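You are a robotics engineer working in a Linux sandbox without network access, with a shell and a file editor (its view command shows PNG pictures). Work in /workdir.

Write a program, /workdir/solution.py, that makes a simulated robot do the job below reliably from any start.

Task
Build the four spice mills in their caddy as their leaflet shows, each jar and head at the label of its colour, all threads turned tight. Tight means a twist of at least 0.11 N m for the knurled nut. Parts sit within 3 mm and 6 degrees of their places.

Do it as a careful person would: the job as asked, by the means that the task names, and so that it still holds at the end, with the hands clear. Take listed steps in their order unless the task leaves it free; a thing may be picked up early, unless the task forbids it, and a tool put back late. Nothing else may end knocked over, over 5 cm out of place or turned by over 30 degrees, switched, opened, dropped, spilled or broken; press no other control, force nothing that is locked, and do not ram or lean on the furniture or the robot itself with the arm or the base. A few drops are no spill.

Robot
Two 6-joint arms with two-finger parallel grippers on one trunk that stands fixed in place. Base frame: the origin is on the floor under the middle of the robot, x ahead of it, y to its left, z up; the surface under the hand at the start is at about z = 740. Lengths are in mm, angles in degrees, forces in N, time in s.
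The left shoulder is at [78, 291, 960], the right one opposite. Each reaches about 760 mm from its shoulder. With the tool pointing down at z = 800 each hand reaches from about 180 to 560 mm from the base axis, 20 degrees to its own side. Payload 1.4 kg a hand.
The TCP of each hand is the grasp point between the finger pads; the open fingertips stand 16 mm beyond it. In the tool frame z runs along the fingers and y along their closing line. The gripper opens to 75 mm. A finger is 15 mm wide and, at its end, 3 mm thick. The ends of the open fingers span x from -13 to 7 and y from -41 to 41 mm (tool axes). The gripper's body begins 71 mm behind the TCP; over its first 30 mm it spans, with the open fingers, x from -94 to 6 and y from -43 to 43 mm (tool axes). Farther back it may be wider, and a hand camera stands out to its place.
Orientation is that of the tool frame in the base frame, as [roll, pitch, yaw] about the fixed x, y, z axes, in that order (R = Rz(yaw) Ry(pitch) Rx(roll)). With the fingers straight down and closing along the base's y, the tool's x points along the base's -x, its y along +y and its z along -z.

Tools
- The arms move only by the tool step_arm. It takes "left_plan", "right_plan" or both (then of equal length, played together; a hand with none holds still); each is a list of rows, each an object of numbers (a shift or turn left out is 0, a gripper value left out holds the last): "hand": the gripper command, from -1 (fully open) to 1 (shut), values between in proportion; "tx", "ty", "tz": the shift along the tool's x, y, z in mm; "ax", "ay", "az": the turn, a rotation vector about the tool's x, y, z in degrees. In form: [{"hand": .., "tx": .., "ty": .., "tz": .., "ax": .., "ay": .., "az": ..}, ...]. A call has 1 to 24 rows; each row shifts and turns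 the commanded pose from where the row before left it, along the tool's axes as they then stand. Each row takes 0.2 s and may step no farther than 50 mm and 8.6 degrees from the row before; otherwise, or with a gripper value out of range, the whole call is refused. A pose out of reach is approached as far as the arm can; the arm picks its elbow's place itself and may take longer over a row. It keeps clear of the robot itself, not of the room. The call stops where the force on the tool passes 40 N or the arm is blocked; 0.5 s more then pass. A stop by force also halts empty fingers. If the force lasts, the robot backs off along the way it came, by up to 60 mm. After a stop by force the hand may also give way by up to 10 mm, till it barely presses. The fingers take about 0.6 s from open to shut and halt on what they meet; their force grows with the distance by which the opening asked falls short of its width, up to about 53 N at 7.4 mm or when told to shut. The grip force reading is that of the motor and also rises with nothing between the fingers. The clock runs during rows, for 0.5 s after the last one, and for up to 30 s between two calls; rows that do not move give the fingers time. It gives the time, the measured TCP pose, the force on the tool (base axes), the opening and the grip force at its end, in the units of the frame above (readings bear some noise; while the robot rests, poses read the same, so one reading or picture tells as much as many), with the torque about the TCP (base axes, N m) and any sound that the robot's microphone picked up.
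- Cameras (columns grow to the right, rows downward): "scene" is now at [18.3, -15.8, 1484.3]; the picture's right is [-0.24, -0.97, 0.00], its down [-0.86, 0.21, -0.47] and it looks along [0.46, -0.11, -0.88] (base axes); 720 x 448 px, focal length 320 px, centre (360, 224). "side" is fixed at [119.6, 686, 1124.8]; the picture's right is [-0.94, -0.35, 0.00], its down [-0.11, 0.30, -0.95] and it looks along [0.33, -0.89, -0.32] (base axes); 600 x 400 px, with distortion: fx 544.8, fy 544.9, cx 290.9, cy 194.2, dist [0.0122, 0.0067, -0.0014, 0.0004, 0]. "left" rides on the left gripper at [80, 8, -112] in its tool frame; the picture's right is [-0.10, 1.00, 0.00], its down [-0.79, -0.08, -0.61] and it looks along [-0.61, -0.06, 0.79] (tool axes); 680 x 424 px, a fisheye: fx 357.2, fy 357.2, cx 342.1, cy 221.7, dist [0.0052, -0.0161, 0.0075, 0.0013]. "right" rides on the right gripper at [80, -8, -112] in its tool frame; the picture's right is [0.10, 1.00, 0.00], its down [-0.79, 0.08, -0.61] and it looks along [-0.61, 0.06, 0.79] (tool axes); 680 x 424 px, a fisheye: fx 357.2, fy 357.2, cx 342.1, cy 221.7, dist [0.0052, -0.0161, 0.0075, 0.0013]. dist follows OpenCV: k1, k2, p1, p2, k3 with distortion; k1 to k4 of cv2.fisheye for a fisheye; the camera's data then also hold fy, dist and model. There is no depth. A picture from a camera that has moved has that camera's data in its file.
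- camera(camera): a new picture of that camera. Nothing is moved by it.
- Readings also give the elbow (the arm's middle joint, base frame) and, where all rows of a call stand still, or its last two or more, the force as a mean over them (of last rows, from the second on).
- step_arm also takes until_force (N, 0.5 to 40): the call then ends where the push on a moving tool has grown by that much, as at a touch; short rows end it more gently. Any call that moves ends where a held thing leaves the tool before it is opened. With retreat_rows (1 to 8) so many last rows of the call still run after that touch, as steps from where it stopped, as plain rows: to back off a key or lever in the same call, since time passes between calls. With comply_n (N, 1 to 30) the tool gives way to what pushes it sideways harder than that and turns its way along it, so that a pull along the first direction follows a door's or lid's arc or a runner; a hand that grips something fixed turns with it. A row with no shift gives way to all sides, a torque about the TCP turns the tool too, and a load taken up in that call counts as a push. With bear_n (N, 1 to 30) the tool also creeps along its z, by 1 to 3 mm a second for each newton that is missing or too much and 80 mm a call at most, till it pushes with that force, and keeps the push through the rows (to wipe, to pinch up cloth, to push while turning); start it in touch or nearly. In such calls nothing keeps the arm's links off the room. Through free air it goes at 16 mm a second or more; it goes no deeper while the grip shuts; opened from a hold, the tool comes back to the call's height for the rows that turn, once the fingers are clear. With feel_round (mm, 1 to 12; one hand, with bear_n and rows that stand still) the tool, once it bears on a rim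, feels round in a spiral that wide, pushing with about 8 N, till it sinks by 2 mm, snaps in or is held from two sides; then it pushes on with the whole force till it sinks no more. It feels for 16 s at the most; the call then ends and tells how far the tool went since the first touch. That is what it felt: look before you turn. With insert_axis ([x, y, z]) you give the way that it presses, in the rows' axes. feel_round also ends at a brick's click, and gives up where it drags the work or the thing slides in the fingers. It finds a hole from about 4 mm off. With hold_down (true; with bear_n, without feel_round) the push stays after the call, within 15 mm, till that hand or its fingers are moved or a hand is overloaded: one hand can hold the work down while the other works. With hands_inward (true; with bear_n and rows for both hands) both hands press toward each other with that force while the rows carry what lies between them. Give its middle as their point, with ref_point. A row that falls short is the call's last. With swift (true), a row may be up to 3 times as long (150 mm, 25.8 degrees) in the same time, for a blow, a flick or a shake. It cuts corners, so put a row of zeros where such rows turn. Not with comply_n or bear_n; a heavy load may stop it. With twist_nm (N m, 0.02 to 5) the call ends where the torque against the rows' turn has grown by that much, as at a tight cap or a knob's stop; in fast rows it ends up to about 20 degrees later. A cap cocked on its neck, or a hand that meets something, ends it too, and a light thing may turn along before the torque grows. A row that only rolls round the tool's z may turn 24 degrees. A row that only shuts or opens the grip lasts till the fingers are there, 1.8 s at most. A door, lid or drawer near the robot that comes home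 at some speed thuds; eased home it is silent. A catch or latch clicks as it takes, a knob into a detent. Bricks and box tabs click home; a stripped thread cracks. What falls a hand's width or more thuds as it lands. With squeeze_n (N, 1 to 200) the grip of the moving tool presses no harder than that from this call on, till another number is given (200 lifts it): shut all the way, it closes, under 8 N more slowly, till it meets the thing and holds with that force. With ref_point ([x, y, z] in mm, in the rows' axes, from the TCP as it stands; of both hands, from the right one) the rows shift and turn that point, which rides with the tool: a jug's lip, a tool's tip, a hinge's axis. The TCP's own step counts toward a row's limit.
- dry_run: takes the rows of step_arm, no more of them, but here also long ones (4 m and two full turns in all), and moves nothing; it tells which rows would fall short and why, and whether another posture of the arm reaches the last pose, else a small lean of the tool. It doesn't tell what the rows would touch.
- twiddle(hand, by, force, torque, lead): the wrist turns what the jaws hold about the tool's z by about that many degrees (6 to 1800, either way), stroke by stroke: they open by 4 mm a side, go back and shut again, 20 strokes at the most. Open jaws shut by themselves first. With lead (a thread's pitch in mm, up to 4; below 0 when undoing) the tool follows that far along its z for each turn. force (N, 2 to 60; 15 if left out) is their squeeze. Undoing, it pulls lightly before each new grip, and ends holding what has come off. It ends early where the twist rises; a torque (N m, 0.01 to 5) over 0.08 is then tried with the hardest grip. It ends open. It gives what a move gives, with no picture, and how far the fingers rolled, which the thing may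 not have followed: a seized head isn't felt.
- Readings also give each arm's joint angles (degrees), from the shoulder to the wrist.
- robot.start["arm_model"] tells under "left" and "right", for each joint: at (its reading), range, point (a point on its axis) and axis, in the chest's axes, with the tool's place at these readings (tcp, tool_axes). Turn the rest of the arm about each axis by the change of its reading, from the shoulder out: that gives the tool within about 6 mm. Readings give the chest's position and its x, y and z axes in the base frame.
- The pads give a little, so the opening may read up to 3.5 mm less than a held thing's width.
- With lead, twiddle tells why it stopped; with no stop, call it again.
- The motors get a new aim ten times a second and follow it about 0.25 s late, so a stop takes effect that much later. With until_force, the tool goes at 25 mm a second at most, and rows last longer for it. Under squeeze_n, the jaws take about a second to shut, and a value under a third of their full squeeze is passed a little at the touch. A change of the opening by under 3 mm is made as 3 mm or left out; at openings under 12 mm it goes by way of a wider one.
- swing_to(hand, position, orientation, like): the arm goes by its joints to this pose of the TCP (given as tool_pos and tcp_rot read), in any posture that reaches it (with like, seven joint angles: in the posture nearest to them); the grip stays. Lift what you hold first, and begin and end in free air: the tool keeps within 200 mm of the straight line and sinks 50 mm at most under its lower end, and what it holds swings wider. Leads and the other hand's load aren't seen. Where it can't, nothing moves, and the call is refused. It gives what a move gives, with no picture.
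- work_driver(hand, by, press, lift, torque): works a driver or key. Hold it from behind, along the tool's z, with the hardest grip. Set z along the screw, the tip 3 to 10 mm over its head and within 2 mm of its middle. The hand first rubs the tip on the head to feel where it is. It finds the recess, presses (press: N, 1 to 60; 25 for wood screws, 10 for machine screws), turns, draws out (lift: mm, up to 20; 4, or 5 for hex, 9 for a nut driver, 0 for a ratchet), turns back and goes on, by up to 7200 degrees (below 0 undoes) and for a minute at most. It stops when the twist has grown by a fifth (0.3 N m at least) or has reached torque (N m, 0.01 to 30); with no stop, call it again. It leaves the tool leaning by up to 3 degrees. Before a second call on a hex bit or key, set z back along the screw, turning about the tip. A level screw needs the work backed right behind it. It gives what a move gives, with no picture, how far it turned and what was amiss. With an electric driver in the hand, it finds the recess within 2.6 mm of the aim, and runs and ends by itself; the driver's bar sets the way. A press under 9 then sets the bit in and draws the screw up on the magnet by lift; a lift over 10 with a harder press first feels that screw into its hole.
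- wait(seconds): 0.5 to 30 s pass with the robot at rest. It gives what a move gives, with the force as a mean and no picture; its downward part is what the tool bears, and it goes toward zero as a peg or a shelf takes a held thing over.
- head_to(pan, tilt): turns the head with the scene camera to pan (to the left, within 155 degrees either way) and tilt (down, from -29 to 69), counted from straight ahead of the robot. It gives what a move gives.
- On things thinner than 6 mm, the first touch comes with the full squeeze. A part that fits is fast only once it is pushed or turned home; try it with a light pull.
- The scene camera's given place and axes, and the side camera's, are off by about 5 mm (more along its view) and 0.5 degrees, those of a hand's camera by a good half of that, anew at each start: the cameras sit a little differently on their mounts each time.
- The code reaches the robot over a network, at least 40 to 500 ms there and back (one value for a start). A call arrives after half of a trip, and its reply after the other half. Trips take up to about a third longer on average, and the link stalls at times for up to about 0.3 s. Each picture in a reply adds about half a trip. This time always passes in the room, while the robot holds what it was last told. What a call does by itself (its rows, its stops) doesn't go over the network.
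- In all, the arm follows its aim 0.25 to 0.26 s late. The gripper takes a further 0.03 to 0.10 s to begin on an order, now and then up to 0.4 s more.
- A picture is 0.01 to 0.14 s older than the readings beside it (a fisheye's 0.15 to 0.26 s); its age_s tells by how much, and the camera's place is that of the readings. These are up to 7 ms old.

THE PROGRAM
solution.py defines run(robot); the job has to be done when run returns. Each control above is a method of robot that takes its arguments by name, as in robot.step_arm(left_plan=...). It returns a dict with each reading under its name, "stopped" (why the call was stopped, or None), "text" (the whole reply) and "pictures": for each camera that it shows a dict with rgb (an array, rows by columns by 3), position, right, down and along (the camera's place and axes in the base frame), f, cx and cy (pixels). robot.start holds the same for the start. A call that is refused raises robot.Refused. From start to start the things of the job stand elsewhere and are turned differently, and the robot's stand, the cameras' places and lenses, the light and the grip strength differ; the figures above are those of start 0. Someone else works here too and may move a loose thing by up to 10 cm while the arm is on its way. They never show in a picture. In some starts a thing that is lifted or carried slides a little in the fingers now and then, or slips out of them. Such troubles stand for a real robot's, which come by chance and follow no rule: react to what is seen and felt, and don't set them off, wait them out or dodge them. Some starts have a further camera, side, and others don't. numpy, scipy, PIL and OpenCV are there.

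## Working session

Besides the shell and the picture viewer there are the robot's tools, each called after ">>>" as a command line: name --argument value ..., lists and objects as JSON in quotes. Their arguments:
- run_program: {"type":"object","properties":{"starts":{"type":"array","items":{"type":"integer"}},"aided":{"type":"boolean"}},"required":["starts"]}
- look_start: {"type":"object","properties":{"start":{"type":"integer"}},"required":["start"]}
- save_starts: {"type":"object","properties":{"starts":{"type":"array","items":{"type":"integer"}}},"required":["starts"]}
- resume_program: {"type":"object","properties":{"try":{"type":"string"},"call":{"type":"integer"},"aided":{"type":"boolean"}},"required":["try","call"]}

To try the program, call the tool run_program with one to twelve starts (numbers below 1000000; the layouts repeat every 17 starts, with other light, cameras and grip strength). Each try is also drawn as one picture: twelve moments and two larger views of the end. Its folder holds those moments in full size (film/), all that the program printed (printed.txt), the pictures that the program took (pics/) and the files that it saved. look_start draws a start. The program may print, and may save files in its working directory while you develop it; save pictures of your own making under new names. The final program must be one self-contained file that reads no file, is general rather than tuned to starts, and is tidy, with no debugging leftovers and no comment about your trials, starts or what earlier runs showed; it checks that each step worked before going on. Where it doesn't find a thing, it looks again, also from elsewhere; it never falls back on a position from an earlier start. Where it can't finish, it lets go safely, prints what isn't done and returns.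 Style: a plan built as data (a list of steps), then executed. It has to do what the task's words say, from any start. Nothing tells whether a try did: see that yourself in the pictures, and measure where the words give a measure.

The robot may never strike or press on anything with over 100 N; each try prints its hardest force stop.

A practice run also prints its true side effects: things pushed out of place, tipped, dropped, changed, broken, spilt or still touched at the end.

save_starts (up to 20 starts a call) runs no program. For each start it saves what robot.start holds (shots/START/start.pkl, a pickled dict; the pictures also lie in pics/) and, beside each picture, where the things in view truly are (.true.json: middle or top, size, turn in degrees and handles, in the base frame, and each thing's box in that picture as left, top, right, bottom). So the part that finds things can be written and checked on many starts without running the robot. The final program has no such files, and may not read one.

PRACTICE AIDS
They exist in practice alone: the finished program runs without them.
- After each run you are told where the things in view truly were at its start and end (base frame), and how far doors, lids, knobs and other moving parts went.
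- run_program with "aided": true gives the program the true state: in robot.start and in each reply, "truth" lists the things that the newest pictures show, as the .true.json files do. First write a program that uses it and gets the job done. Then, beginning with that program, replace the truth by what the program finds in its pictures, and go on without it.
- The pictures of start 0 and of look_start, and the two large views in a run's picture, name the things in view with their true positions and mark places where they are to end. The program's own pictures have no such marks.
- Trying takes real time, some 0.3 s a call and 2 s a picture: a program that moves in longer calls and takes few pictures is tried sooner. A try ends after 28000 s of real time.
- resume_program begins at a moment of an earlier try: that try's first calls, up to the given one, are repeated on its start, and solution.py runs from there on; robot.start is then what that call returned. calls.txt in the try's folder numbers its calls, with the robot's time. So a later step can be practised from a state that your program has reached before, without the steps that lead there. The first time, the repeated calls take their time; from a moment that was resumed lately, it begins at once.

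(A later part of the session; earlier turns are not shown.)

```bash
cd /workdir && cat src/30_calib.py src/40_shapes.py src/45_find.py
```

```text
# ---------------------------------------------------------------- calibration

def matched_rays(views):
    """Rays (camera axes) of features that two views share, with the numbers of the two views."""
    finder = cv2.SIFT_create(1200, contrastThreshold=0.02, enable_precise_upscale=True)
    features = []
    for view in views:
        points, codes = finder.detectAndCompute(cv2.cvtColor(view.rgb, cv2.COLOR_RGB2GRAY), view.clear())
        features.append((view.bearings([p.pt for p in points]), np.sqrt(codes / codes.sum(1, keepdims=True))))
    pairs, rays = [], []
    for i, (rays_i, codes_i) in enumerate(features):
        for j, (rays_j, codes_j) in enumerate(features[:i]):
            likeness = codes_i @ codes_j.T
            every, best = np.arange(len(codes_i)), likeness.argmax(1)
            top, mutual = likeness[every, best], likeness.argmax(0)[best] == every
            likeness[every, best] = 0
            ratio = (1 - top) / (1.001 - likeness.max(1))
            kept = [k for k in np.argsort(ratio)[:150] if ratio[k] < 0.55 and mutual[k]]
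            if len(kept) >= 12:
                pairs += [(i, j)] * len(kept)
                rays += [(rays_i[k], rays_j[best[k]]) for k in kept]
    return np.array(pairs), np.array(rays)


def calibrate(arms, views):
    """Fit each arm's joint offsets, camera mount and base so that the rays of shared features meet; gives where."""
    pairs, rays = matched_rays(views)
    if len(pairs) < 500:
        raise Trouble("the hand cameras see too little to calibrate the arms")
    doubts = [2 * DEG] * 6 + [3.0] * 3 + [0.3 * DEG] * 3 + [8.0] * 3 + [0.4 * DEG] * 2
    size = len(doubts)
    first = {side: size * k for k, side in enumerate(arms)}
    shared = size * len(arms)
    spread = np.r_[np.tile(doubts, len(arms)), np.tile([0.3] * 3 + [0.06 * DEG] * 3, len(views))]
    mounts = {side: arm.mount for side, arm in arms.items()}

    def camera(view, values):
        arm, (place, axes) = arms[view.side], mounts[view.side]
        arm.offsets = values[:6].copy()
        arm.mount = place + values[6:9], turn(values[9:12]) @ axes
        arm.chain.tilt = turn(np.r_[values[15:17], 0])
        arm.chain.shift = arm.chain.points[1] - arm.chain.tilt @ arm.chain.points[1] + values[12:15]
        view.tcp, view.tool = arm.chain.pose(view.joints + arm.offsets)
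        return view.tcp + view.tool @ arm.mount[0], view.tool @ arm.mount[1]

    def miss(base, a, b):
        across_a, across_b = np.cross(base, a), np.cross(base, b)
        return 357 * (across_a * b).sum(1) / np.sqrt((across_a ** 2 + across_b ** 2).sum(1) + 1e-9)

    x = np.zeros(len(spread))
    nudges = np.diag([0.01] * 3 + [1e-5] * 3)
    for scale in (30, 20, 12, 8, 5, 3, 2, 1.5, 1, 0.8, 0.6, 0.6, 0.6, 0.6, 0.6, 0.6):
        link = np.zeros((len(views), 6, len(x)))
        for k, view in enumerate(views):
            at, own = first[view.side], slice(shared + 6 * k, shared + 6 * k + 6)
            nudged = [camera(view, x[at:at + size] + step) for step in np.eye(size) * 1e-5]
            place, axes = camera(view, x[at:at + size])
            for n, (place2, axes2) in enumerate(nudged):
                link[k, :, at + n] = np.r_[place2 - place, turn_of(axes2 @ axes.T)] / 1e-5
            link[k, :, own] = np.eye(6) * (scale < 3)
            view.place, view.axes = place + x[own][:3], turn(x[own][3:]) @ axes
        places, axes = np.array([v.place for v in views]), np.array([v.axes for v in views])
        a, b = np.einsum("nkij,nkj->kni", axes[pairs], rays)
        base = places[pairs[:, 1]] - places[pairs[:, 0]]
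        error = miss(base, a, b)
        slopes = [(miss(base - n[:3], a + np.cross(n[3:], a), b) - error) / n.sum() for n in nudges]
        slopes += [(miss(base + n[:3], a, b + np.cross(n[3:], b)) - error) / n.sum() for n in nudges]
        normal = np.cross(a, b)
        reach = (np.cross(base, b) * normal).sum(1) / (normal ** 2).sum(1)
        height = places[pairs[:, 0], 2] + reach * a[:, 2]
        weight = ((reach > 80) & (reach < 1200) & (height > 600)) / (1 + (error / scale) ** 2) / scale
        slopes = np.array(slopes).T * weight[:, None]
        columns = (6 * pairs[:, :, None] + np.arange(6)).ravel()
        design = sparse.csr_matrix((slopes.ravel(), columns, 12 * np.arange(len(pairs) + 1)), (len(pairs), 6 * len(views)))
        link = link.reshape(-1, len(x))
        curvature = link.T @ ((design.T @ design) @ link) + np.diag(spread ** -2.0)
        x -= np.linalg.solve(curvature, link.T @ (design.T @ (error * weight)) + x / spread ** 2)
    agreeing = np.mean(np.abs(error) < 1)
    DEV.update(x=x, agreeing=agreeing, pairs=pairs, error=error, points=places[pairs[:, 0]] + reach[:, None] * a, cov=np.linalg.inv(curvature))  #DEV
    sides = np.array([view.side for view in views])[pairs]
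    across = np.mean(np.abs(error[sides[:, 0] != sides[:, 1]]) < 1)
    note('calibration', round(agreeing, 2), round(across, 2), np.degrees(x[:6]), np.degrees(x[17:23]), x[34:].reshape(-1, 6)[:, :3].std(0))  #DEV
    if min(agreeing, across) < 0.25:
        raise Trouble("the arms could not be calibrated")
    return (places[pairs[:, 0]] + reach[:, None] * a)[np.abs(error) < 0.5]


# ---------------------------------------------------------------- outlines

def circle(radius, height, count=48):
    angle = (np.arange(count) + 0.5) * 2 * np.pi / count
    outward = np.stack([np.cos(angle), np.sin(angle), 0 * angle], -1)
    return radius * outward + height * UP, outward


def rim(radius, height, facing=0, count=48):
    """A level circle: all of it, or the part of an outer (1) or inner (-1) wall's foot that faces the eye."""
    points, outward = circle(radius, height, count)

    def edge(eye):
        seen = facing * (unit(eye - points) * outward).sum(1) > (0.12 if facing else -1)
        return points[seen], np.cross(UP, outward)[seen]
    return edge


def flanks(foot, top, count=8):
    """The two side contours of a cone from foot to top, each given as radius and height."""
    share = (np.arange(count)[:, None] + 0.5) / count
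    radius, height = ((1 - share) * foot + share * top).T
    slope = (top[0] - foot[0]) / (top[1] - foot[1])

    def edge(eye):
        cosine = (foot[0] + slope * (eye[2] - foot[1])) / (np.hypot(eye[0], eye[1]) + 1e-9)
        if abs(cosine) > 0.9:
            return np.zeros((2, 0, 3))
        angle = np.arctan2(eye[1], eye[0]) + np.repeat([1, -1], count) * np.arccos(cosine)
        outward = np.stack([np.cos(angle), np.sin(angle), 0 * angle], -1)
        return np.tile(radius, 2)[:, None] * outward + np.tile(height, 2)[:, None] * UP, unit(slope * outward + UP)
    return edge


def line(start, end, normal=UP, count=8):
    """A straight edge of a face; it shows where the face does."""
    start, end = np.array(start, float), np.array(end, float)
    points = start + (np.arange(count)[:, None] + 0.5) / count * (end - start)

    def edge(eye):
        seen = unit(eye - points) @ normal > 0.15
        return points[seen], np.tile(unit(end - start), (seen.sum(), 1))
    return edge


def shifted(edge, shift):
    def moved(eye):
        points, tangents = edge(eye - shift)
        return points + shift, tangents
    return moved


def outline(edges, eye):
    points, tangents = zip(*(edge(eye) for edge in edges))
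    return np.concatenate(points), np.concatenate(tangents)


def edge_field(rgb, blur=0.8, reach=2.5, floor=0.035):
    """Strength and doubled direction of the edges at each pixel, freed of their contrast."""
    image = cv2.GaussianBlur(np.sqrt(rgb.astype(np.float32) + 4), (0, 0), blur)
    across, down = (cv2.Scharr(image, -1, *order, scale=1 / 32) for order in ((1, 0), (0, 1)))
    level = cv2.GaussianBlur((across ** 2 + down ** 2).sum(2), (0, 0), reach) + 3 * floor ** 2
    return np.dstack([(across ** 2 - down ** 2).sum(2), 2 * (across * down).sum(2)]) / level[..., None]


def sample(image, pixels):
    pixels = pixels.astype(np.float32)
    return cv2.remap(image, pixels[..., 0], pixels[..., 1], cv2.INTER_LINEAR)


class Match:
    """How well a thing's outline lies on the edges of some views, for poses near a given one."""

    def __init__(self, edges, views, place, axes=np.eye(3), hidden=None):
        self.terms, self.count = [], 0
        for view in views:
            points, tangents = outline(edges, (view.place - place) @ axes)
            if not len(points):
                continue
            world = place + points @ axes.T
            pixels = view.project(world)
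            along = view.project(world + 0.1 * tangents @ axes.T) - pixels
            seen = view.shows(pixels) & (np.linalg.norm(along, axis=1) > 0.01)
            if hidden is not None:
                seen &= ~hidden(view, world)
            if seen.sum() > min(0.25 * len(points), 30):
                x, y = unit(along[seen]).T
                self.terms.append((view, points[seen], np.stack([y * y - x * x, -2 * x * y], -1)))
                self.count += seen.sum()

    def each(self, places, axes):
        """Support of each point in each view, for a list of poses."""
        for view, points, direction in self.terms:
            world = places[:, None] + points @ np.swapaxes(axes, -1, -2)
            yield np.maximum((sample(view.edges(), view.project(world)) * direction).sum(-1), -0.3)

    def __call__(self, places, axes):
        return sum((support.sum(1) for support in self.each(places, axes)), np.zeros(len(places))) / max(self.count, 1)


# ---------------------------------------------------------------- the things of the job

TABLE = 740.0
AREA = (200, 800, -620, 380)
FLOOR, RIM = 12.0, 29.5
POCKETS = 78.0 * np.array([1.5, 0.5, -0.5, -1.5])
COLOURS = {"blue": (40, 80, 160), "red": (165, 45, 45), "black": (50, 50, 50), "green": (50, 125, 65)}


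def rectangle(x, y, half_x, half_y, height):
    corners = [(x + a * half_x, y + b * half_y, height) for a, b in ((1, 1), (-1, 1), (-1, -1), (1, -1))]
    return [line(corners[k - 1], corners[k], count=5) for k in range(4)]


def jar_face(axes):
    edges = [((x, -18, z), (x, 18, z)) for x, z in ((22.5, 1.5), (21.3, 6.8), (22.6, 34.6), (22.6, 52.1))]
    edges += [((22.6, y, 35), (22.6, y, 52)) for y in (-18, 18)] + [((21, y, 8), (21, y, 64)) for y in (-21, 21)]
    return [line(axes @ start, axes @ end, axes[:, 0], 6) for start, end in edges]


COLLAR = [rim(18.8, 91.3), rim(16.3, 91.3), rim(18.8, 79, 1), flanks((18.8, 79), (18.8, 91), 4), flanks((2.7, 96), (2.7, 118))]
GLASS = [edge for k in range(4) for edge in jar_face(about_z(k * np.pi / 2))]
OUTLINES = {
    "jar": COLLAR + GLASS,
    "ring": [rim(15.2, 17), rim(11.2, 17), rim(15.2, 0, 1), flanks((15.2, 0), (15.2, 17), 5)],
    "cone": [rim(7.3, 26, count=24), rim(3.2, 26, count=16), rim(9.8, 0, 1, 32),
             flanks((9.9, 0), (7.8, 15), 5), flanks((7.3, 16), (7.3, 26), 4)],
    "head": [rim(21.8, 30, 1, 40), rim(22.6, 28.9, 1, 40), rim(22.55, 29.5, -1, 64), rim(3, 30, count=16),
             rim(22.55, 0, 1, 64), flanks((22.6, 0), (22.6, 28))],
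    "nut": [rim(7.6, 14, count=32), rim(11, 10.5, count=32), rim(11, 0, 1, 32), flanks((11, 0), (11, 10.5), 3)],
    "caddy": [edge for y in POCKETS for edge in rectangle(0, y, 25, 25, RIM) + rectangle(0, y, 29.5, 29.5, RIM)
              + rectangle(-42.8, y, 7.5, 30.8, FLOOR)],
}
HOLES = [shifted(rim(1.6, 30, count=8), 16.9 * outward) for outward in about_z(np.arange(12) * 30 * DEG)[:, 0]]
# Solids: middle and half of the length, half width, rounding, bottom, top.
SOLIDS = {
    "jar": [(0, 21, 21, 1.5, 0, 77), (0, 0, 0, 18.8, 77, 91.3), (0, 0, 0, 2.7, 91, 119.5)],
    "ring": [(0, 0, 0, 15.2, 0, 17)],
    "cone": [(0, 0, 0, 9.8, 0, 5), (0, 0, 0, 8.3, 5, 15), (0, 0, 0, 7.3, 15, 26)],
    "head": [(0, 0, 0, 22.6, 0, 30)],
    "nut": [(0, 0, 0, 11, 0, 10.5), (0, 0, 0, 8.5, 10, 14)],
    "caddy": [(0, 29.5, 146.5, 0, 0, RIM), (-10.5, 43, 156, 0, 0, FLOOR)],
    "leaflet": [(77, 80, 215, 0, -100, 310)],
    "bench": [(0, 150, 500, 0, -300, 0)],
}
TOPS = {"jar": (91.3, [18.8, 16.3]), "head": (30, [22.5]), "ring": (17, [15.2, 11.2]), "cone": (26, [7.3, 3.2]), "nut": (12.5, [7.6, 11])}


class Thing:
    """A thing of a kind, with the place of its foot's middle, its axes and the things that it stands on."""

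    colour, supports = None, ()

    def __init__(self, kind, place, axes=np.eye(3), score=0.0):
        self.kind, self.place, self.axes, self.score = kind, np.array(place, float), axes, score

    def __str__(self):
        return f"{self.colour} {self.kind}" if self.colour else self.kind

    @property
    def yaw(self):
        return np.arctan2(self.axes[1, 0], self.axes[0, 0])

    def distance(self, points):
        x, y, z = np.moveaxis((points - self.place) @ self.axes, -1, 0)
        nearest = np.inf
        for middle, half_x, half_y, rounding, bottom, top in SOLIDS[self.kind]:
            a, b = np.abs(x - middle) - half_x, np.abs(y) - half_y
            aside = np.hypot(np.maximum(a, 0), np.maximum(b, 0)) + np.minimum(np.maximum(a, b), 0) - rounding
            nearest = np.minimum(nearest, np.maximum(aside, np.maximum(bottom - z, z - top)))
        return nearest

    def hull(self):
        """Points on its surface."""
        outward = circle(1, 0, 12)[1]
        return np.concatenate([outward * (rounding + 1.3 * half) + height * UP
                               for _, half, _, rounding, bottom, top in SOLIDS[self.kind] for height in (bottom, top)])

    def balls(self):
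        return np.pad(self.place + self.hull() @ self.axes.T, ((0, 0), (0, 1)))


def covered_by(things):
    """A test of which points these things hide from a view."""
    def hidden(view, points):
        probes = points + np.geomspace(1.5, 220, 26)[:, None, None] * unit(view.place - points)
        probes = np.where(np.linalg.norm(probes - points, axis=-1, keepdims=True) < np.linalg.norm(view.place - points[0]), probes, view.place)
        return np.any([(thing.distance(probes) < -1.0).any(0) for thing in things] + [np.zeros(len(points), bool)], 0)
    return hidden


def nearby(views, place, reach=430):
    return [view for view in views if np.linalg.norm(view.place - place) < reach]


def refine(thing, views, sideways=3.0, upward=0.0, edges=None, hidden=None):
    """Move and turn a standing thing to where its outline fits several views best."""
    edges = edges or OUTLINES[thing.kind]
    turning = {"jar": 3.0, "caddy": 1.0}.get(thing.kind, 0.0) * DEG * (edges is not COLLAR)
    for reach, rise, step in ((sideways, upward, 1.0), (0.75, min(upward, 0.75), 0.25)):
        match = Match(edges, views, thing.place, thing.axes, hidden)
        places = thing.place + lattice(span(reach, step), span(reach, step), span(rise, step))
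        thing.place = places[match(places, thing.axes).argmax()]
        axes = about_z(span(1, 0.1) * turning) @ thing.axes
        scores = match(np.tile(thing.place, (len(axes), 1)), axes)
        thing.axes, thing.score = axes[scores.argmax()], scores.max()
    thing.seen = len(match.terms)
    return thing


def fit(thing, view, doubts, reach=4.0, hidden=None, frame=np.eye(3)):
    """The thing at that pose, near its present one, which fits a close view best.

    `doubts` tell how well its place (mm) and its turn (degrees) along the axes of `frame` are known.
    """
    edges = OUTLINES[thing.kind]
    doubts = np.array(doubts) * [1, 1, 1, DEG, DEG, DEG] + 1e-9
    middle, own = SOLIDS[thing.kind][0][5] / 2 * UP, thing.axes

    def poses(changes):
        axes = turn(changes[:, 3:] @ frame.T) @ own
        return thing.place + changes[:, :3] @ frame.T + (own - axes) @ middle, axes

    def shifts(half, step):
        return np.pad(lattice(span(half, step), span(half, step)) @ np.linalg.svd(sight[None])[2][1:], ((0, 0), (0, 3)))

    sight = unit((view.place - thing.place) @ frame)
    changes = shifts(reach, 0.4)
    mean = changes[Match(edges, [view], thing.place, own, hidden)(*poses(changes)).argmax()]
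    if thing.kind == "head":
        edges, changes, trials = edges + HOLES, mean + shifts(1.2, 0.3), []
        for own in thing.axes @ about_z(np.arange(0, 30, 1.5) * DEG):
            scores = Match(edges, [view], thing.place, own, hidden)(*poses(changes))
            trials.append((scores.max(), own, changes[scores.argmax()]))
        _, own, mean = max(trials, key=lambda trial: trial[0])
    mean[:3] -= sight * (mean[:3] @ (sight / doubts[:3] ** 2)) / (sight @ (sight / doubts[:3] ** 2))
    place, axes = poses(mean[None])
    match = Match(edges, [view], place[0], axes[0], hidden)
    spread, chance = np.diag(np.minimum(doubts, [0.7] * 3 + [4 * DEG] * 3) ** 2), np.random.default_rng(0)
    for _ in range(14):
        changes = mean + chance.standard_normal((240, 6)) @ np.linalg.cholesky(spread + np.diag((0.01 * doubts) ** 2)).T
        merit = 8 * match(*poses(changes)) - 2 * np.log1p((changes / doubts) ** 2 / 4).sum(1)
        best = changes[np.argsort(-merit)[:30]]
        mean, spread = best.mean(0), 0.3 * spread + 0.7 * (best - mean).T @ (best - mean) / len(best)
    place, axes = poses(mean[None])
    return Thing(thing.kind, place[0], axes[0], match(place, axes)[0])


def fit_slid(held, view):
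    """A held thing that may have slid or swung between the fingers, at the pose that fits the hand's view best."""
    trials = []
    for swing in span(32, 4) * DEG:
        rot = turn(swing * view.tool[:, 1])
        place, axes = view.tcp + rot @ (held.place - view.tcp), rot @ held.axes
        places = place + lattice(span(10, 0.7), [0], span(14, 0.7)) @ view.tool.T
        scores = Match(OUTLINES[held.kind], [view], place, axes)(places, axes)
        trials.append(Thing(held.kind, places[scores.argmax()], axes, scores.max()))
    return fit(max(trials, key=lambda trial: trial.score), view, (1.5, 0.4, 1.5, 0.4, 3, 0), 1.0, frame=view.tool)


def jar_axes(jar, views):
    turns = about_z(np.arange(-45, 45, 2.0) * DEG)
    return turns[np.argmax([Match(GLASS, views, jar.place, axes)(jar.place[None], axes)[0] for axes in turns])]


def level_cells(area, cell, height):
    return np.dstack(np.meshgrid(np.arange(*area[:2], cell), np.arange(*area[2:], cell), [height], indexing="ij"))


def level_field(views, height, area, cell):
    """The edges of all views, laid on one level and averaged."""
    cells, total, count = level_cells(area, cell, height), 0, 0
    for view in views:
        pixels = view.project(cells)
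        near = np.linalg.norm(cells - view.place, axis=-1) < 450
        seen = cv2.erode((view.shows(pixels) & near).astype(np.uint8), np.ones((5, 5)))
        total, count = total + edge_field(sample(view.rgb, pixels), 0.8, 3.0, 0.05) * seen[..., None], count + seen
    return cells, total / (count[..., None] + 2.0).astype(np.float32)


def correlate(field, points, tangents, cell):
    """Support, at each cell, of level edges about that cell."""
    half = int(np.abs(points[:, :2]).max() / cell) + 4
    kernel = np.zeros((2 * half + 1, 2 * half + 1, 2), np.float32)
    y, x = tangents[:, :2].T
    np.add.at(kernel, tuple((points[:, :2] / cell + half).round().astype(int).T), np.stack([y * y - x * x, -2 * x * y], -1))
    kernel = cv2.GaussianBlur(kernel, (0, 0), 0.7) / len(points)
    return sum(cv2.filter2D(field[..., k], -1, kernel[..., k], borderType=cv2.BORDER_CONSTANT) for k in (0, 1))


def candidates(kind, views, known=(), screens=(), area=AREA, count=10, upward=0.0, cell=1.25):
    """The likeliest standing things of a kind, the best first; known things and other screens may hide them."""
    height, radii = TOPS[kind]
    cells, field = level_field(views, TABLE + height, area, cell)
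    support = correlate(field, *outline([rim(radius, 0, count=120) for radius in radii], UP), cell)
    peaks = np.argwhere(support == ndimage.maximum_filter(support, 15))
    found = []
    for row, column in peaks[np.argsort(-support[tuple(peaks.T)])]:
        thing = Thing(kind, cells[row, column] - height * UP)
        if len(found) == count or any(other.distance(thing.place + 5 * UP) < 0.6 * max(radii) for other in [*known, *found]):
            continue
        near = nearby(views, thing.place)
        hidden = covered_by([other for other in [*known, *screens] if 0 < other.distance(thing.place + 5 * UP) < 220])
        if kind == "jar":
            thing.axes = jar_axes(refine(thing, near, 3, upward, COLLAR), near)
        found.append(refine(thing, near, 3, upward, hidden=hidden))
    return sorted(found, key=lambda thing: -thing.score)


def find_caddy(views, upward=8.0, cell=1.5):
    found = []
    for height in span(upward, 4):
        cells, field = level_field(views, TABLE + height + RIM, AREA, cell)
        points, tangents = outline(OUTLINES["caddy"], 1000 * UP)
        rims = points[:, 2] > 20
        for axes in about_z(span(45, 1.5) * DEG):
            support = correlate(field, points[rims] @ axes.T, tangents[rims] @ axes.T, cell)
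            found.append(Thing("caddy", cells.reshape(-1, 3)[support.argmax()] - RIM * UP, axes, support.max()))
    caddy = max(found, key=lambda thing: thing.score)
    return refine(caddy, nearby(views, caddy.place), 3, 4)


def colour_at(points, views, hidden):
    """The usual colour at some points, over the views that show them."""
    colours = [np.zeros((0, 3))]
    for view in views:
        pixels = view.project(points)
        colours.append(sample(view.rgb, pixels[None])[0][view.shows(pixels) & ~hidden(view, points)])
    return np.median(np.concatenate(colours), 0)


def name_colours(seen):
    """Share out the four colours' names among four colours seen."""
    def hue(rgb):
        logs = np.log(np.array(rgb, float) + 8)
        return logs - logs.mean(-1, keepdims=True)
    unlike = np.linalg.norm(hue(seen)[:, None] - 0.7 * hue(list(COLOURS.values())), axis=-1)
    return [list(COLOURS)[k] for k in linear_sum_assignment(unlike ** 2)[1]]
```

```bash
cd /workdir && cat src/50_room.py src/55_plan.py src/60_job.py
```

```text
# ---------------------------------------------------------------- keeping clear

def hand_balls(width):
    """Centres (tool frame) and radii of balls that stand for the hand, its wrist and its camera."""
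    slices = [(16.5, -11, 3), (4, -17, 7), (-12, -28, 11), (-30, -42, 18), (-50, -64, 26), (-62, -90, 27)]
    balls = [(x, side * (width / 2 + y), z, 0) for z, back, thickness in slices
             for x in np.linspace(back, 6, 3) for y in (0, thickness) for side in (1, -1)]
    balls += [(x, y, -68, 2) for x in np.linspace(-92, 4, 5) for y in np.linspace(-40, 40, 5)]
    balls += [(-44, 0, -110, 42), (-44, 0, -166, 48), (15, 0, -122, 12), (45, 0, -122, 12), (84, 0, -118, 24)]
    return np.array(balls, float)


class Room:
    """What stands on and round the table."""

    CELL = 5.0

    def __init__(self):
        self.things = [Thing("bench", (15, 0, 872))]
        self.free = None

    def without(self, *things):
        return [thing for thing in self.things if thing not in things]

    def parts(self, kind):
        return [thing for thing in self.things if thing.kind == kind]

    def map_table(self, views):
        """Note how far each spot of the table lies from anything that is not bare table or a known thing."""
        cells = level_cells(AREA, self.CELL, TABLE)
        apart = np.min([thing.distance(cells + 5 * UP) for thing in self.things if thing.kind in TOPS], 0)
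        votes, count = 0, 0
        for view in views:
            pixels = view.project(cells)
            seen = view.shows(pixels)
            logs = np.log(sample(cv2.blur(view.rgb, (3, 3)), pixels) + 8.0)
            tint, bare = logs[..., 2] - logs[..., 0], seen & (apart > 8) & (apart < 20)
            if bare.sum() > 30:
                usual = np.median(tint[bare])
                votes, count = votes + (seen & (np.abs(tint - usual) < max(0.5 * abs(usual), 0.08))), count + seen
        known = np.min([thing.distance(cells + 5 * UP) for thing in self.things], 0) < 12
        self.free = ndimage.distance_transform_edt((votes > 0.35 * count) | known) * self.CELL

    def bare_round(self, points):
        cells = (points[..., :2] - [AREA[0], AREA[2]]) / self.CELL
        return ndimage.map_coordinates(self.free, np.moveaxis(cells, -1, 0), order=1, mode="nearest")

    def gap(self, tcp, rot, balls, things=None):
        """The least room (mm) that balls in the tool's frame have, at each of several poses."""
        points = tcp[..., None, :] + balls[:, :3] @ np.swapaxes(rot, -1, -2)
        room = points[..., 2] - TABLE + 4
        low, high = points.reshape(-1, 3).min(0), points.reshape(-1, 3).max(0)
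        for thing in self.things if things is None else things:
            if thing.kind not in TOPS or np.linalg.norm(np.clip(thing.place, low, high)[:2] - thing.place[:2]) < 90:
                room = np.minimum(room, thing.distance(points))
        return (room - balls[:, 3]).min(-1)

    def crowding(self, tcp, rot, balls):
        """How far (mm) low parts of the hand come into the unknown things on the table."""
        points = tcp[..., None, :] + balls[:, :3] @ np.swapaxes(rot, -1, -2)
        depth = np.minimum(TABLE + 30 - points[..., 2], 8 - self.bare_round(points)) + balls[:, 3]
        return np.clip(depth.max(-1), 0, 10)


def find_leaflet(points, caddy):
    """The upright plane of features behind the caddy."""
    local = (points - caddy.place) @ caddy.axes
    local = local[(np.abs(local - [170, 0, 180]) < [140, 220, 130]).all(1)]
    terms, weights = np.c_[np.ones(len(local)), local[:, 1:]], np.ones(len(local))
    if len(local) < 100:
        return []
    for scale in (30, 10, 5, 3, 2, 2):
        plane = np.linalg.lstsq(terms * weights[:, None], local[:, 0] * weights, rcond=None)[0]
        weights = 1 / (1 + ((local[:, 0] - terms @ plane) / scale) ** 2)
    normal = unit(np.r_[1, -plane[1:]])
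    level = unit(np.cross(UP, normal))
    return [Thing("leaflet", caddy.place + caddy.axes @ [plane[0], 0, 0], caddy.axes @ np.array([normal, level, np.cross(normal, level)]).T)]


# ---------------------------------------------------------------- choosing grips

PAD = np.array([-1.0, 0.0, 11.0])
# The height of the fingertips over a thing's foot, its width there, the opening and the squeeze.
Hold = namedtuple("Hold", "height width opening squeeze")
GRIPS = {"jar": Hold(49, 44.7, 68, 30), "ring": Hold(8, 29.4, 46, 15), "cone": Hold(17.5, 14.3, 32, 15),
         "head": Hold(10, 44.7, 62, 18), "nut": Hold(2.5, 21.2, 38, 18)}
HOPELESS = 100.0
LEANS = np.arange(-15, 56, 5) * DEG
HEADINGS = span(135, 7.5) * DEG
RISES = np.array([0, 15, 30, 45, 65, 85, 105, 125, 150.0])


def grip_pose(kind, foot, rot):
    """Where the TCP stands when the tool, with these axes, holds a standing thing."""
    lowest = np.maximum(-(rot @ ([4.5, 0, 16] - PAD))[..., 2], -(rot @ ([-10, 0, 16] - PAD))[..., 2])
    return foot + (GRIPS[kind].height + lowest)[..., None] * UP - rot @ PAD


def lane(tcp, rot, rise):
    """The way out of a working pose: straight up at first, then also back along the tool."""
    rise = np.asarray(rise)[..., None]
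    return tcp + np.minimum(rise, 45) * UP + np.maximum(rise - 45, 0) * unit(UP - rot[..., 2])


def posture_cost(arm, q):
    low, high = arm.chain.limits.T + arm.offsets
    tight = np.minimum(np.minimum(q - low, high - q).min(-1), (q[..., 2] - arm.offsets[2] - STRAIGHT - 12 * DEG) / 2) / DEG
    return np.maximum(12 - tight, 0) / 8 + ((q[..., 4] / DEG - 90) / 45) ** 2 + (q[..., 5] / DEG / 90) ** 2


class Grip:
    """A way for an arm to hold a standing thing: the tool's axes, the length of its lane, and how far it can turn there."""

    def __init__(self, arm, lean, rot, rise, arc, cost):
        self.arm, self.lean, self.rot, self.rise, self.arc, self.cost = arm, lean, rot, rise, arc, cost

    def pose(self, thing, rise=0.0):
        return lane(grip_pose(thing.kind, thing.place, self.rot), self.rot, rise), self.rot


def free_arcs(room, arm, nut, rot, others):
    """For each lean and heading, how far the tool can turn clockwise about a nut."""
    free = True
    for rise in (-4, 14):
        tcp = grip_pose("nut", nut.place + rise * UP, rot)
        free &= arm.reaches(arm.chain.solve(tcp, rot)) & (room.gap(tcp, rot, hand_balls(GRIPS["nut"].opening), others) > 6)
    free = free.reshape(len(LEANS), -1)
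    arcs = np.zeros(free.shape)
    for k in range(1, len(HEADINGS)):
        arcs[:, k] = (arcs[:, k - 1] + HEADINGS[k] - HEADINGS[k - 1]) * (free[:, k] & free[:, k - 1])
    return np.minimum(arcs, 180 * DEG).ravel()


def grips_at(room, arm, thing, beside):
    """The best grip for each lean on a thing, among the things beside it; its supports may be touched."""
    headings = thing.yaw + span(180, 90) * DEG if thing.kind == "jar" else HEADINGS
    leans, headings = lattice(LEANS, headings).T
    rot = attitude(headings, leans)
    others = [other for other in beside if other not in thing.supports]
    screwed = thing.kind == "nut" and bool(thing.supports)
    arcs = free_arcs(room, arm, thing, rot, others) if screwed else np.full(len(rot), np.pi)
    tcp = lane(grip_pose(thing.kind, thing.place, rot)[:, None], rot[:, None], RISES)
    q = arm.chain.solve(tcp, np.broadcast_to(rot[:, None], tcp.shape + (3,)))
    reached = arm.reaches(q)
    kept = reached[:, :4].all(1) & (arcs > 50 * DEG)
    if not kept.any():
        return {}
    leans, arcs, rot, tcp, q, reached = leans[kept], arcs[kept], rot[kept][:, None], tcp[kept], q[kept], reached[kept]
    balls = hand_balls(GRIPS[thing.kind].opening)
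    carried = thing.place + tcp - tcp[:, :1], thing.axes, np.pad(thing.hull(), ((0, 0), (0, 1)))
    gap = room.gap(tcp, rot, balls, others)
    gap[:, 1:] = np.minimum(gap, room.gap(*carried, others))[:, 1:]
    spare = np.minimum(room.gap(tcp, rot, balls, [*beside, thing]), room.gap(*carried, beside))
    usable = np.cumprod(reached & (gap > 3), 1) * (RISES >= 45)
    end = np.argmax(usable * np.minimum(spare, 20), 1)
    every = np.arange(len(end))
    cost = (posture_cost(arm, q[:, 0]) + ((leans / DEG - 10) / 25) ** 2 + np.maximum(20 - spare[every, end], 0) / 4
            + np.maximum(10 - np.minimum.accumulate(gap, 1)[every, end], 0) / 3 + room.crowding(tcp[:, 0], rot[:, 0], balls) / 3
            + (np.pi - arcs) / (35 * DEG))
    best = {}
    for k in np.argsort(cost):
        if usable[k, end[k]] and spare[k, end[k]] > 8:
            best.setdefault(leans[k], Grip(arm, leans[k], rot[k, 0], RISES[end[k]], arcs[k], cost[k]))
    return best


def grips_on(room, arms, thing, beside):
    return {(arm.side, lean): grip for arm in arms.values() for lean, grip in grips_at(room, arm, thing, beside).items()}


def least_cost(grips):
    return min((grip.cost for grip in grips.values()), default=HOPELESS)


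def best_pair(takes, gives):
    """The cost and the two grips of the cheapest pair that has arm and lean in common."""
    pairs = [(takes[key].cost + gives[key].cost, takes[key], gives[key]) for key in takes if key in gives]
    return min(pairs, key=lambda pair: pair[0], default=(HOPELESS, None, None))


def free_spots(room, beside, radius, count=14):
    """Bare spots of the table, spread out, those near both arms first."""
    cells = level_cells(AREA, 10.0, TABLE).reshape(-1, 3)
    space = np.min([other.distance(cells + 5 * UP) for other in beside] + [room.bare_round(cells)], 0) - radius
    merit = np.hypot(cells[:, 0] - 330, cells[:, 1] + 50) - 4 * np.minimum(space, 40)
    spots = []
    for k in np.argsort(merit):
        if space[k] > 15 and len(spots) < count and all(np.linalg.norm(cells[k] - spot) > 55 for spot in spots):
            spots.append(cells[k])
    return spots


def stops_for(room, arms, thing, beside):
    """The thing as it would stand on each bare spot, with the grips on it there."""
    for spot in free_spots(room, beside, np.linalg.norm(thing.hull()[:, :2], axis=1).max()):
        for yaw in span(30, 30) * DEG if thing.kind == "jar" else [0.0]:
            stop = Thing(thing.kind, spot, about_z(yaw))
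            yield stop, grips_on(room, arms, stop, beside)


def plan_carry(room, arms, thing, goal):
    """The next leg on a thing's way to its goal: a grip to take it, a grip to give it and where it then stands.

    Where no one grip serves both ends well, the leg ends on a bare spot of the table.
    """
    beside = room.without(thing)
    takes, gives = grips_on(room, arms, thing, beside), grips_on(room, arms, goal, beside)
    legs = [(*best_pair(takes, gives), goal)]
    if legs[0][0] > least_cost(takes) + least_cost(gives) + 4:
        for stop, there in stops_for(room, arms, thing, beside):
            (first, take, put), (second, retake, _) = best_pair(takes, there), best_pair(there, gives)
            if take and retake:
                legs.append((3 + first + second - 0.5 * (put.cost + retake.cost), take, put, stop))
    _, take, give, end = min(legs, key=lambda leg: leg[0])
    if take is None:
        raise Trouble(f"no arm can {'bring' if takes else 'take'} the {thing}")
    return take, give, end


# ---------------------------------------------------------------- moving about and looking

# Poses for the first look round: TCP, heading, lean and sway.
SURVEY = {
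    "right": [(290, -460, 950, -10, -6, 0), (400, -470, 920, 25, 25, 6), (430, -350, 900, -30, 38, -5), (330, -330, 900, 45, 0, 5),
              (400, -260, 900, -55, 5, 0), (260, -200, 970, -15, -10, -8), (430, -180, 920, 5, 22, 8), (380, -120, 910, 70, 10, -6),
              (400, -60, 930, -40, 8, 0), (440, -20, 950, 15, 38, -6), (290, -30, 940, 45, -2, 8), (370, 70, 940, 10, 20, 0)],
    "left": [(280, 260, 970, -20, -8, 0), (420, 280, 940, -45, 15, 6), (450, 220, 950, 5, 38, -6), (370, 170, 930, 40, 5, 6),
             (260, 130, 960, -10, -6, -8), (430, 110, 930, -10, 20, 0), (380, 60, 930, -85, 8, -6), (450, 20, 940, -30, 40, 8),
             (370, 10, 930, 15, 14, 0), (290, -30, 940, -55, 4, 6), (380, -110, 925, -20, 30, -6)]}
SURE = {"jar": 0.65, "head": 0.85, "ring": 0.85, "cone": 0.78, "nut": 0.78, "caddy": 0.8}
OVERHEAD = 134.0


class Hands:
    """Both arms in their room; one works while the other waits aside."""

    def __init__(self, robot):
        self.arms = {side: Arm(robot, side) for side in ("left", "right")}
        self.room = Room()
        self.busy = None
        self.load = None

    def bulk(self, width):
        return hand_balls(width) if self.load is None else np.r_[hand_balls(width), self.load.balls()]

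    def travel(self, arm, tcp, rot, width=None):
        """Go to a pose in free air, drawing up over all that stands on the table."""
        if self.busy not in (None, arm):
            self.park()
        self.busy = arm
        ends, balls = (arm.links(), arm.joints_for(tcp, rot)), np.r_[self.bulk(arm.width), hand_balls(width or arm.width)]

        def drawn_up(q, share):
            high = q.copy()
            high[1:4] = 3 * DEG, 95 * DEG, min(q[1:4].sum() - 98 * DEG, arm.ranges()[1][3] - 6 * DEG)
            return q + share * (high - q)

        def poses(start, end):
            path = np.linspace(start, end, int(np.abs(end - start).max() / DEG / 2) + 2)
            return map(np.array, zip(*map(arm.chain.pose, path)))

        shares = (0, 0.1, 0.2, 0.35, 0.5, 0.75, 1)
        leads = [{share: self.room.gap(*poses(q, drawn_up(q, share)), balls) for share in shares} for q in ends]
        ways = []
        for pair in sorted(itertools.product(shares, shares), key=sum):
            vias = [drawn_up(q, share) for q, share in zip(ends, pair)]
            between = list(poses(*vias))
            if self.room.gap(*between, balls, []).min() < OVERHEAD and sum(pair) < 2:
                continue
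            gap = np.r_[leads[0][pair[0]], self.room.gap(*between, balls), leads[1][pair[1]][::-1]]
            steps = np.arange(len(gap))
            wanted = np.minimum(24, np.minimum(gap[0] + 1.5 * steps, gap[-1] + 1.5 * steps[::-1]) - 4)
            ways.append(((gap - wanted).min(), vias))
            if ways[-1][0] > 0:
                break
        spare, vias = max(ways, key=lambda way: way[0])
        if spare < 0: note('TIGHT WAY', round(spare, 1))  #DEV
        if spare < -14:
            raise Trouble(f"the {arm.side} arm has no free way")
        goals = [via for via, end in zip(vias, ends) if np.abs(via - end).max() > DEG]
        arm.sweep(*goals, ends[1], hand=None if width is None else 1 - width / 37.5)

    def park(self):
        if self.busy is not None:
            self.travel(self.busy, *self.busy.aside)
            self.busy = None

    def look_at(self, place, unlike=(), distance=230, arms=None):
        """A new view of a place, from a clear line of sight and another side than some earlier views."""
        heading, lean, away = lattice(span(120, 15) * DEG, np.arange(-10, 51, 10) * DEG, distance + np.array([0, 50, 100, 160])).T
        rot = attitude(heading, lean)
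        sight = rot @ [-np.sin(17 * DEG), 0, np.cos(17 * DEG)]
        eye = place - away[:, None] * sight
        tcp = eye - rot @ [80, 0, -112]
        probes = place - np.arange(20, 200, 12.0)[:, None, None] * sight
        blocking = [thing for thing in self.room.things if thing.distance(place) > 12 or thing.kind not in TOPS]
        cost = away / 100 + ((np.arccos(-sight[:, 2]) / DEG - 35) / 25) ** 2
        cost += np.clip(12 - np.min([thing.distance(probes).min(0) for thing in blocking], 0), 0, 20) / 5
        for view in unlike:
            cost += np.maximum(40 - np.arccos(np.clip(sight @ unit(place - view.place), -1, 1)) / DEG, 0) / 12
        cost[self.room.gap(tcp, rot, hand_balls(75)) < 28] = np.inf
        choices = []
        for arm in arms or self.arms.values():
            q = arm.chain.solve(tcp, rot)
            total = np.where(arm.reaches(q), cost + 0.5 * posture_cost(arm, q) + 1.0 * (arm is not self.busy), np.inf)
            choices.append((total.min(), arm, total.argmin()))
        total, arm, k = min(choices, key=lambda choice: choice[0])
        if total == np.inf:
            return []
        self.travel(arm, tcp[k], rot[k], 75)
        return [arm.look()]

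    def move_frame(self, rot, shift, views):
        """Turn and shift the frame in which the arms, some views and the things are told."""
        for arm in self.arms.values():
            arm.chain.tilt, arm.chain.shift = rot @ arm.chain.tilt, rot @ arm.chain.shift + shift
        for view in views:
            view.tcp, view.tool = rot @ view.tcp + shift, rot @ view.tool
            view.place, view.axes = rot @ view.place + shift, rot @ view.axes
        for thing in self.room.things[1:]:
            thing.place = rot @ thing.place + shift

    def look_round(self):
        views = []
        for arm in self.arms.values():
            arm.hold_still()
            arm.sweep(arm.chain.solve(*arm.aside))
        for side, poses in SURVEY.items():
            arm = self.arms[side]
            for *tcp, heading, lean, sway in poses:
                arm.sweep(arm.chain.solve(np.array(tcp, float), attitude(heading * DEG, lean * DEG) @ turn([sway * DEG, 0, 0])))
                views.append(arm.look())
            arm.sweep(arm.chain.solve(*arm.aside))
        return views

    def take_stock(self, views, upward=0.0):
        """List the parts that the views show for sure; gives the doubtful ones that might make up the full count."""
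        jars = self.room.parts("jar")
        self.room.things = [thing for thing in self.room.things if thing.kind not in TOPS]
        doubtful = []
        for kind in TOPS:
            found = candidates(kind, views, self.room.things, jars if kind == "jar" else (), upward=upward)
            sure = [thing for thing in found if thing.score > SURE[kind] and thing.seen > 1][:4]
            note(kind, [(t.place.round().tolist(), round(t.score, 2), t.seen) for t in found[:6]])  #DEV
            self.room.things += sure
            doubtful += [thing for thing in found if thing not in sure][:2 * (4 - len(sure))]
        return doubtful

    def survey(self):
        """Calibrate the arms, level their frame on the table and find everything."""
        views = self.look_round()
        points = calibrate(self.arms, views)
        self.caddy = find_caddy(views)
        if self.caddy.score < SURE["caddy"]:
            raise Trouble("the caddy was not found")
        self.room.things += [self.caddy] + find_leaflet(points, self.caddy)
        self.move_frame(np.eye(3), (TABLE - self.caddy.place[2]) * UP, views)
        self.take_stock(views, upward=4)
        marks = np.array([thing.place for thing in self.room.things if thing.kind in ("caddy", "ring", "cone", "head")])
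        middle = marks.mean(0)
        slope = np.linalg.lstsq(np.r_[marks[:, :2] - middle[:2], 100 * np.eye(2)], np.r_[marks[:, 2] - middle[2], 0, 0], rcond=None)[0]
        rot = turn([-slope[1], slope[0], 0])
        self.move_frame(rot, np.r_[middle[:2], TABLE] - rot @ middle, views)
        note('level', slope / DEG, middle, [round(t.place[2] - TABLE, 1) for t in self.room.things[1:]])  #DEV
        corners = [(-120, 330), (0, 330), (120, 290), (65, 100), (65, -100), (120, -290), (0, -330), (-120, -330)]
        for x, y in corners * 2:
            place = self.caddy.place + self.caddy.axes @ [x, y, 10]
            good = [view for view in nearby(views, place, 330) if view.shows(view.project(place[None]))[0]
                    and not covered_by(self.room.things)(view, place[None])[0]]
            if len(good) < 3:
                views += self.look_at(place, good, 260)
        for _ in range(3):
            doubtful = self.take_stock(views)
            if not doubtful:
                break
            for thing in doubtful:
                views += self.look_at(thing.place, nearby(views, thing.place, 300))
        refine(self.caddy, nearby(views, self.caddy.place), 1, 1, hidden=covered_by(self.room.without(self.caddy)))
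        self.room.map_table(views)
        self.name_things(views)
        return views

    def name_things(self, views):
        patch = lattice(span(1, 0.5), span(1, 0.5))
        spots = {"head": circle(10, 30, 12)[0],
                 "jar": np.concatenate([np.c_[np.full(25, 22.5), patch * [15, 7] + [0, 40.5]] @ about_z(k * np.pi / 2) for k in range(4)])}
        for kind, points in spots.items():
            things = self.room.parts(kind)
            hidden = covered_by(self.room.things)
            seen = [colour_at(thing.place + points @ thing.axes.T, nearby(views, thing.place), hidden) for thing in things]
            for thing, colour in zip(things, name_colours(seen)):
                thing.colour = colour
            note(kind, seen, [t.colour for t in things])  #DEV
        labels = [self.caddy.place + np.c_[patch * [6, 28] + [-42.8, y], np.full(25, FLOOR)] @ self.caddy.axes.T for y in POCKETS]
        seen = [colour_at(points, nearby(views, self.caddy.place), covered_by(self.room.things)) for points in labels]
        self.pockets = dict(zip(name_colours(seen), POCKETS))
        note('pockets', seen, self.pockets)  #DEV
```

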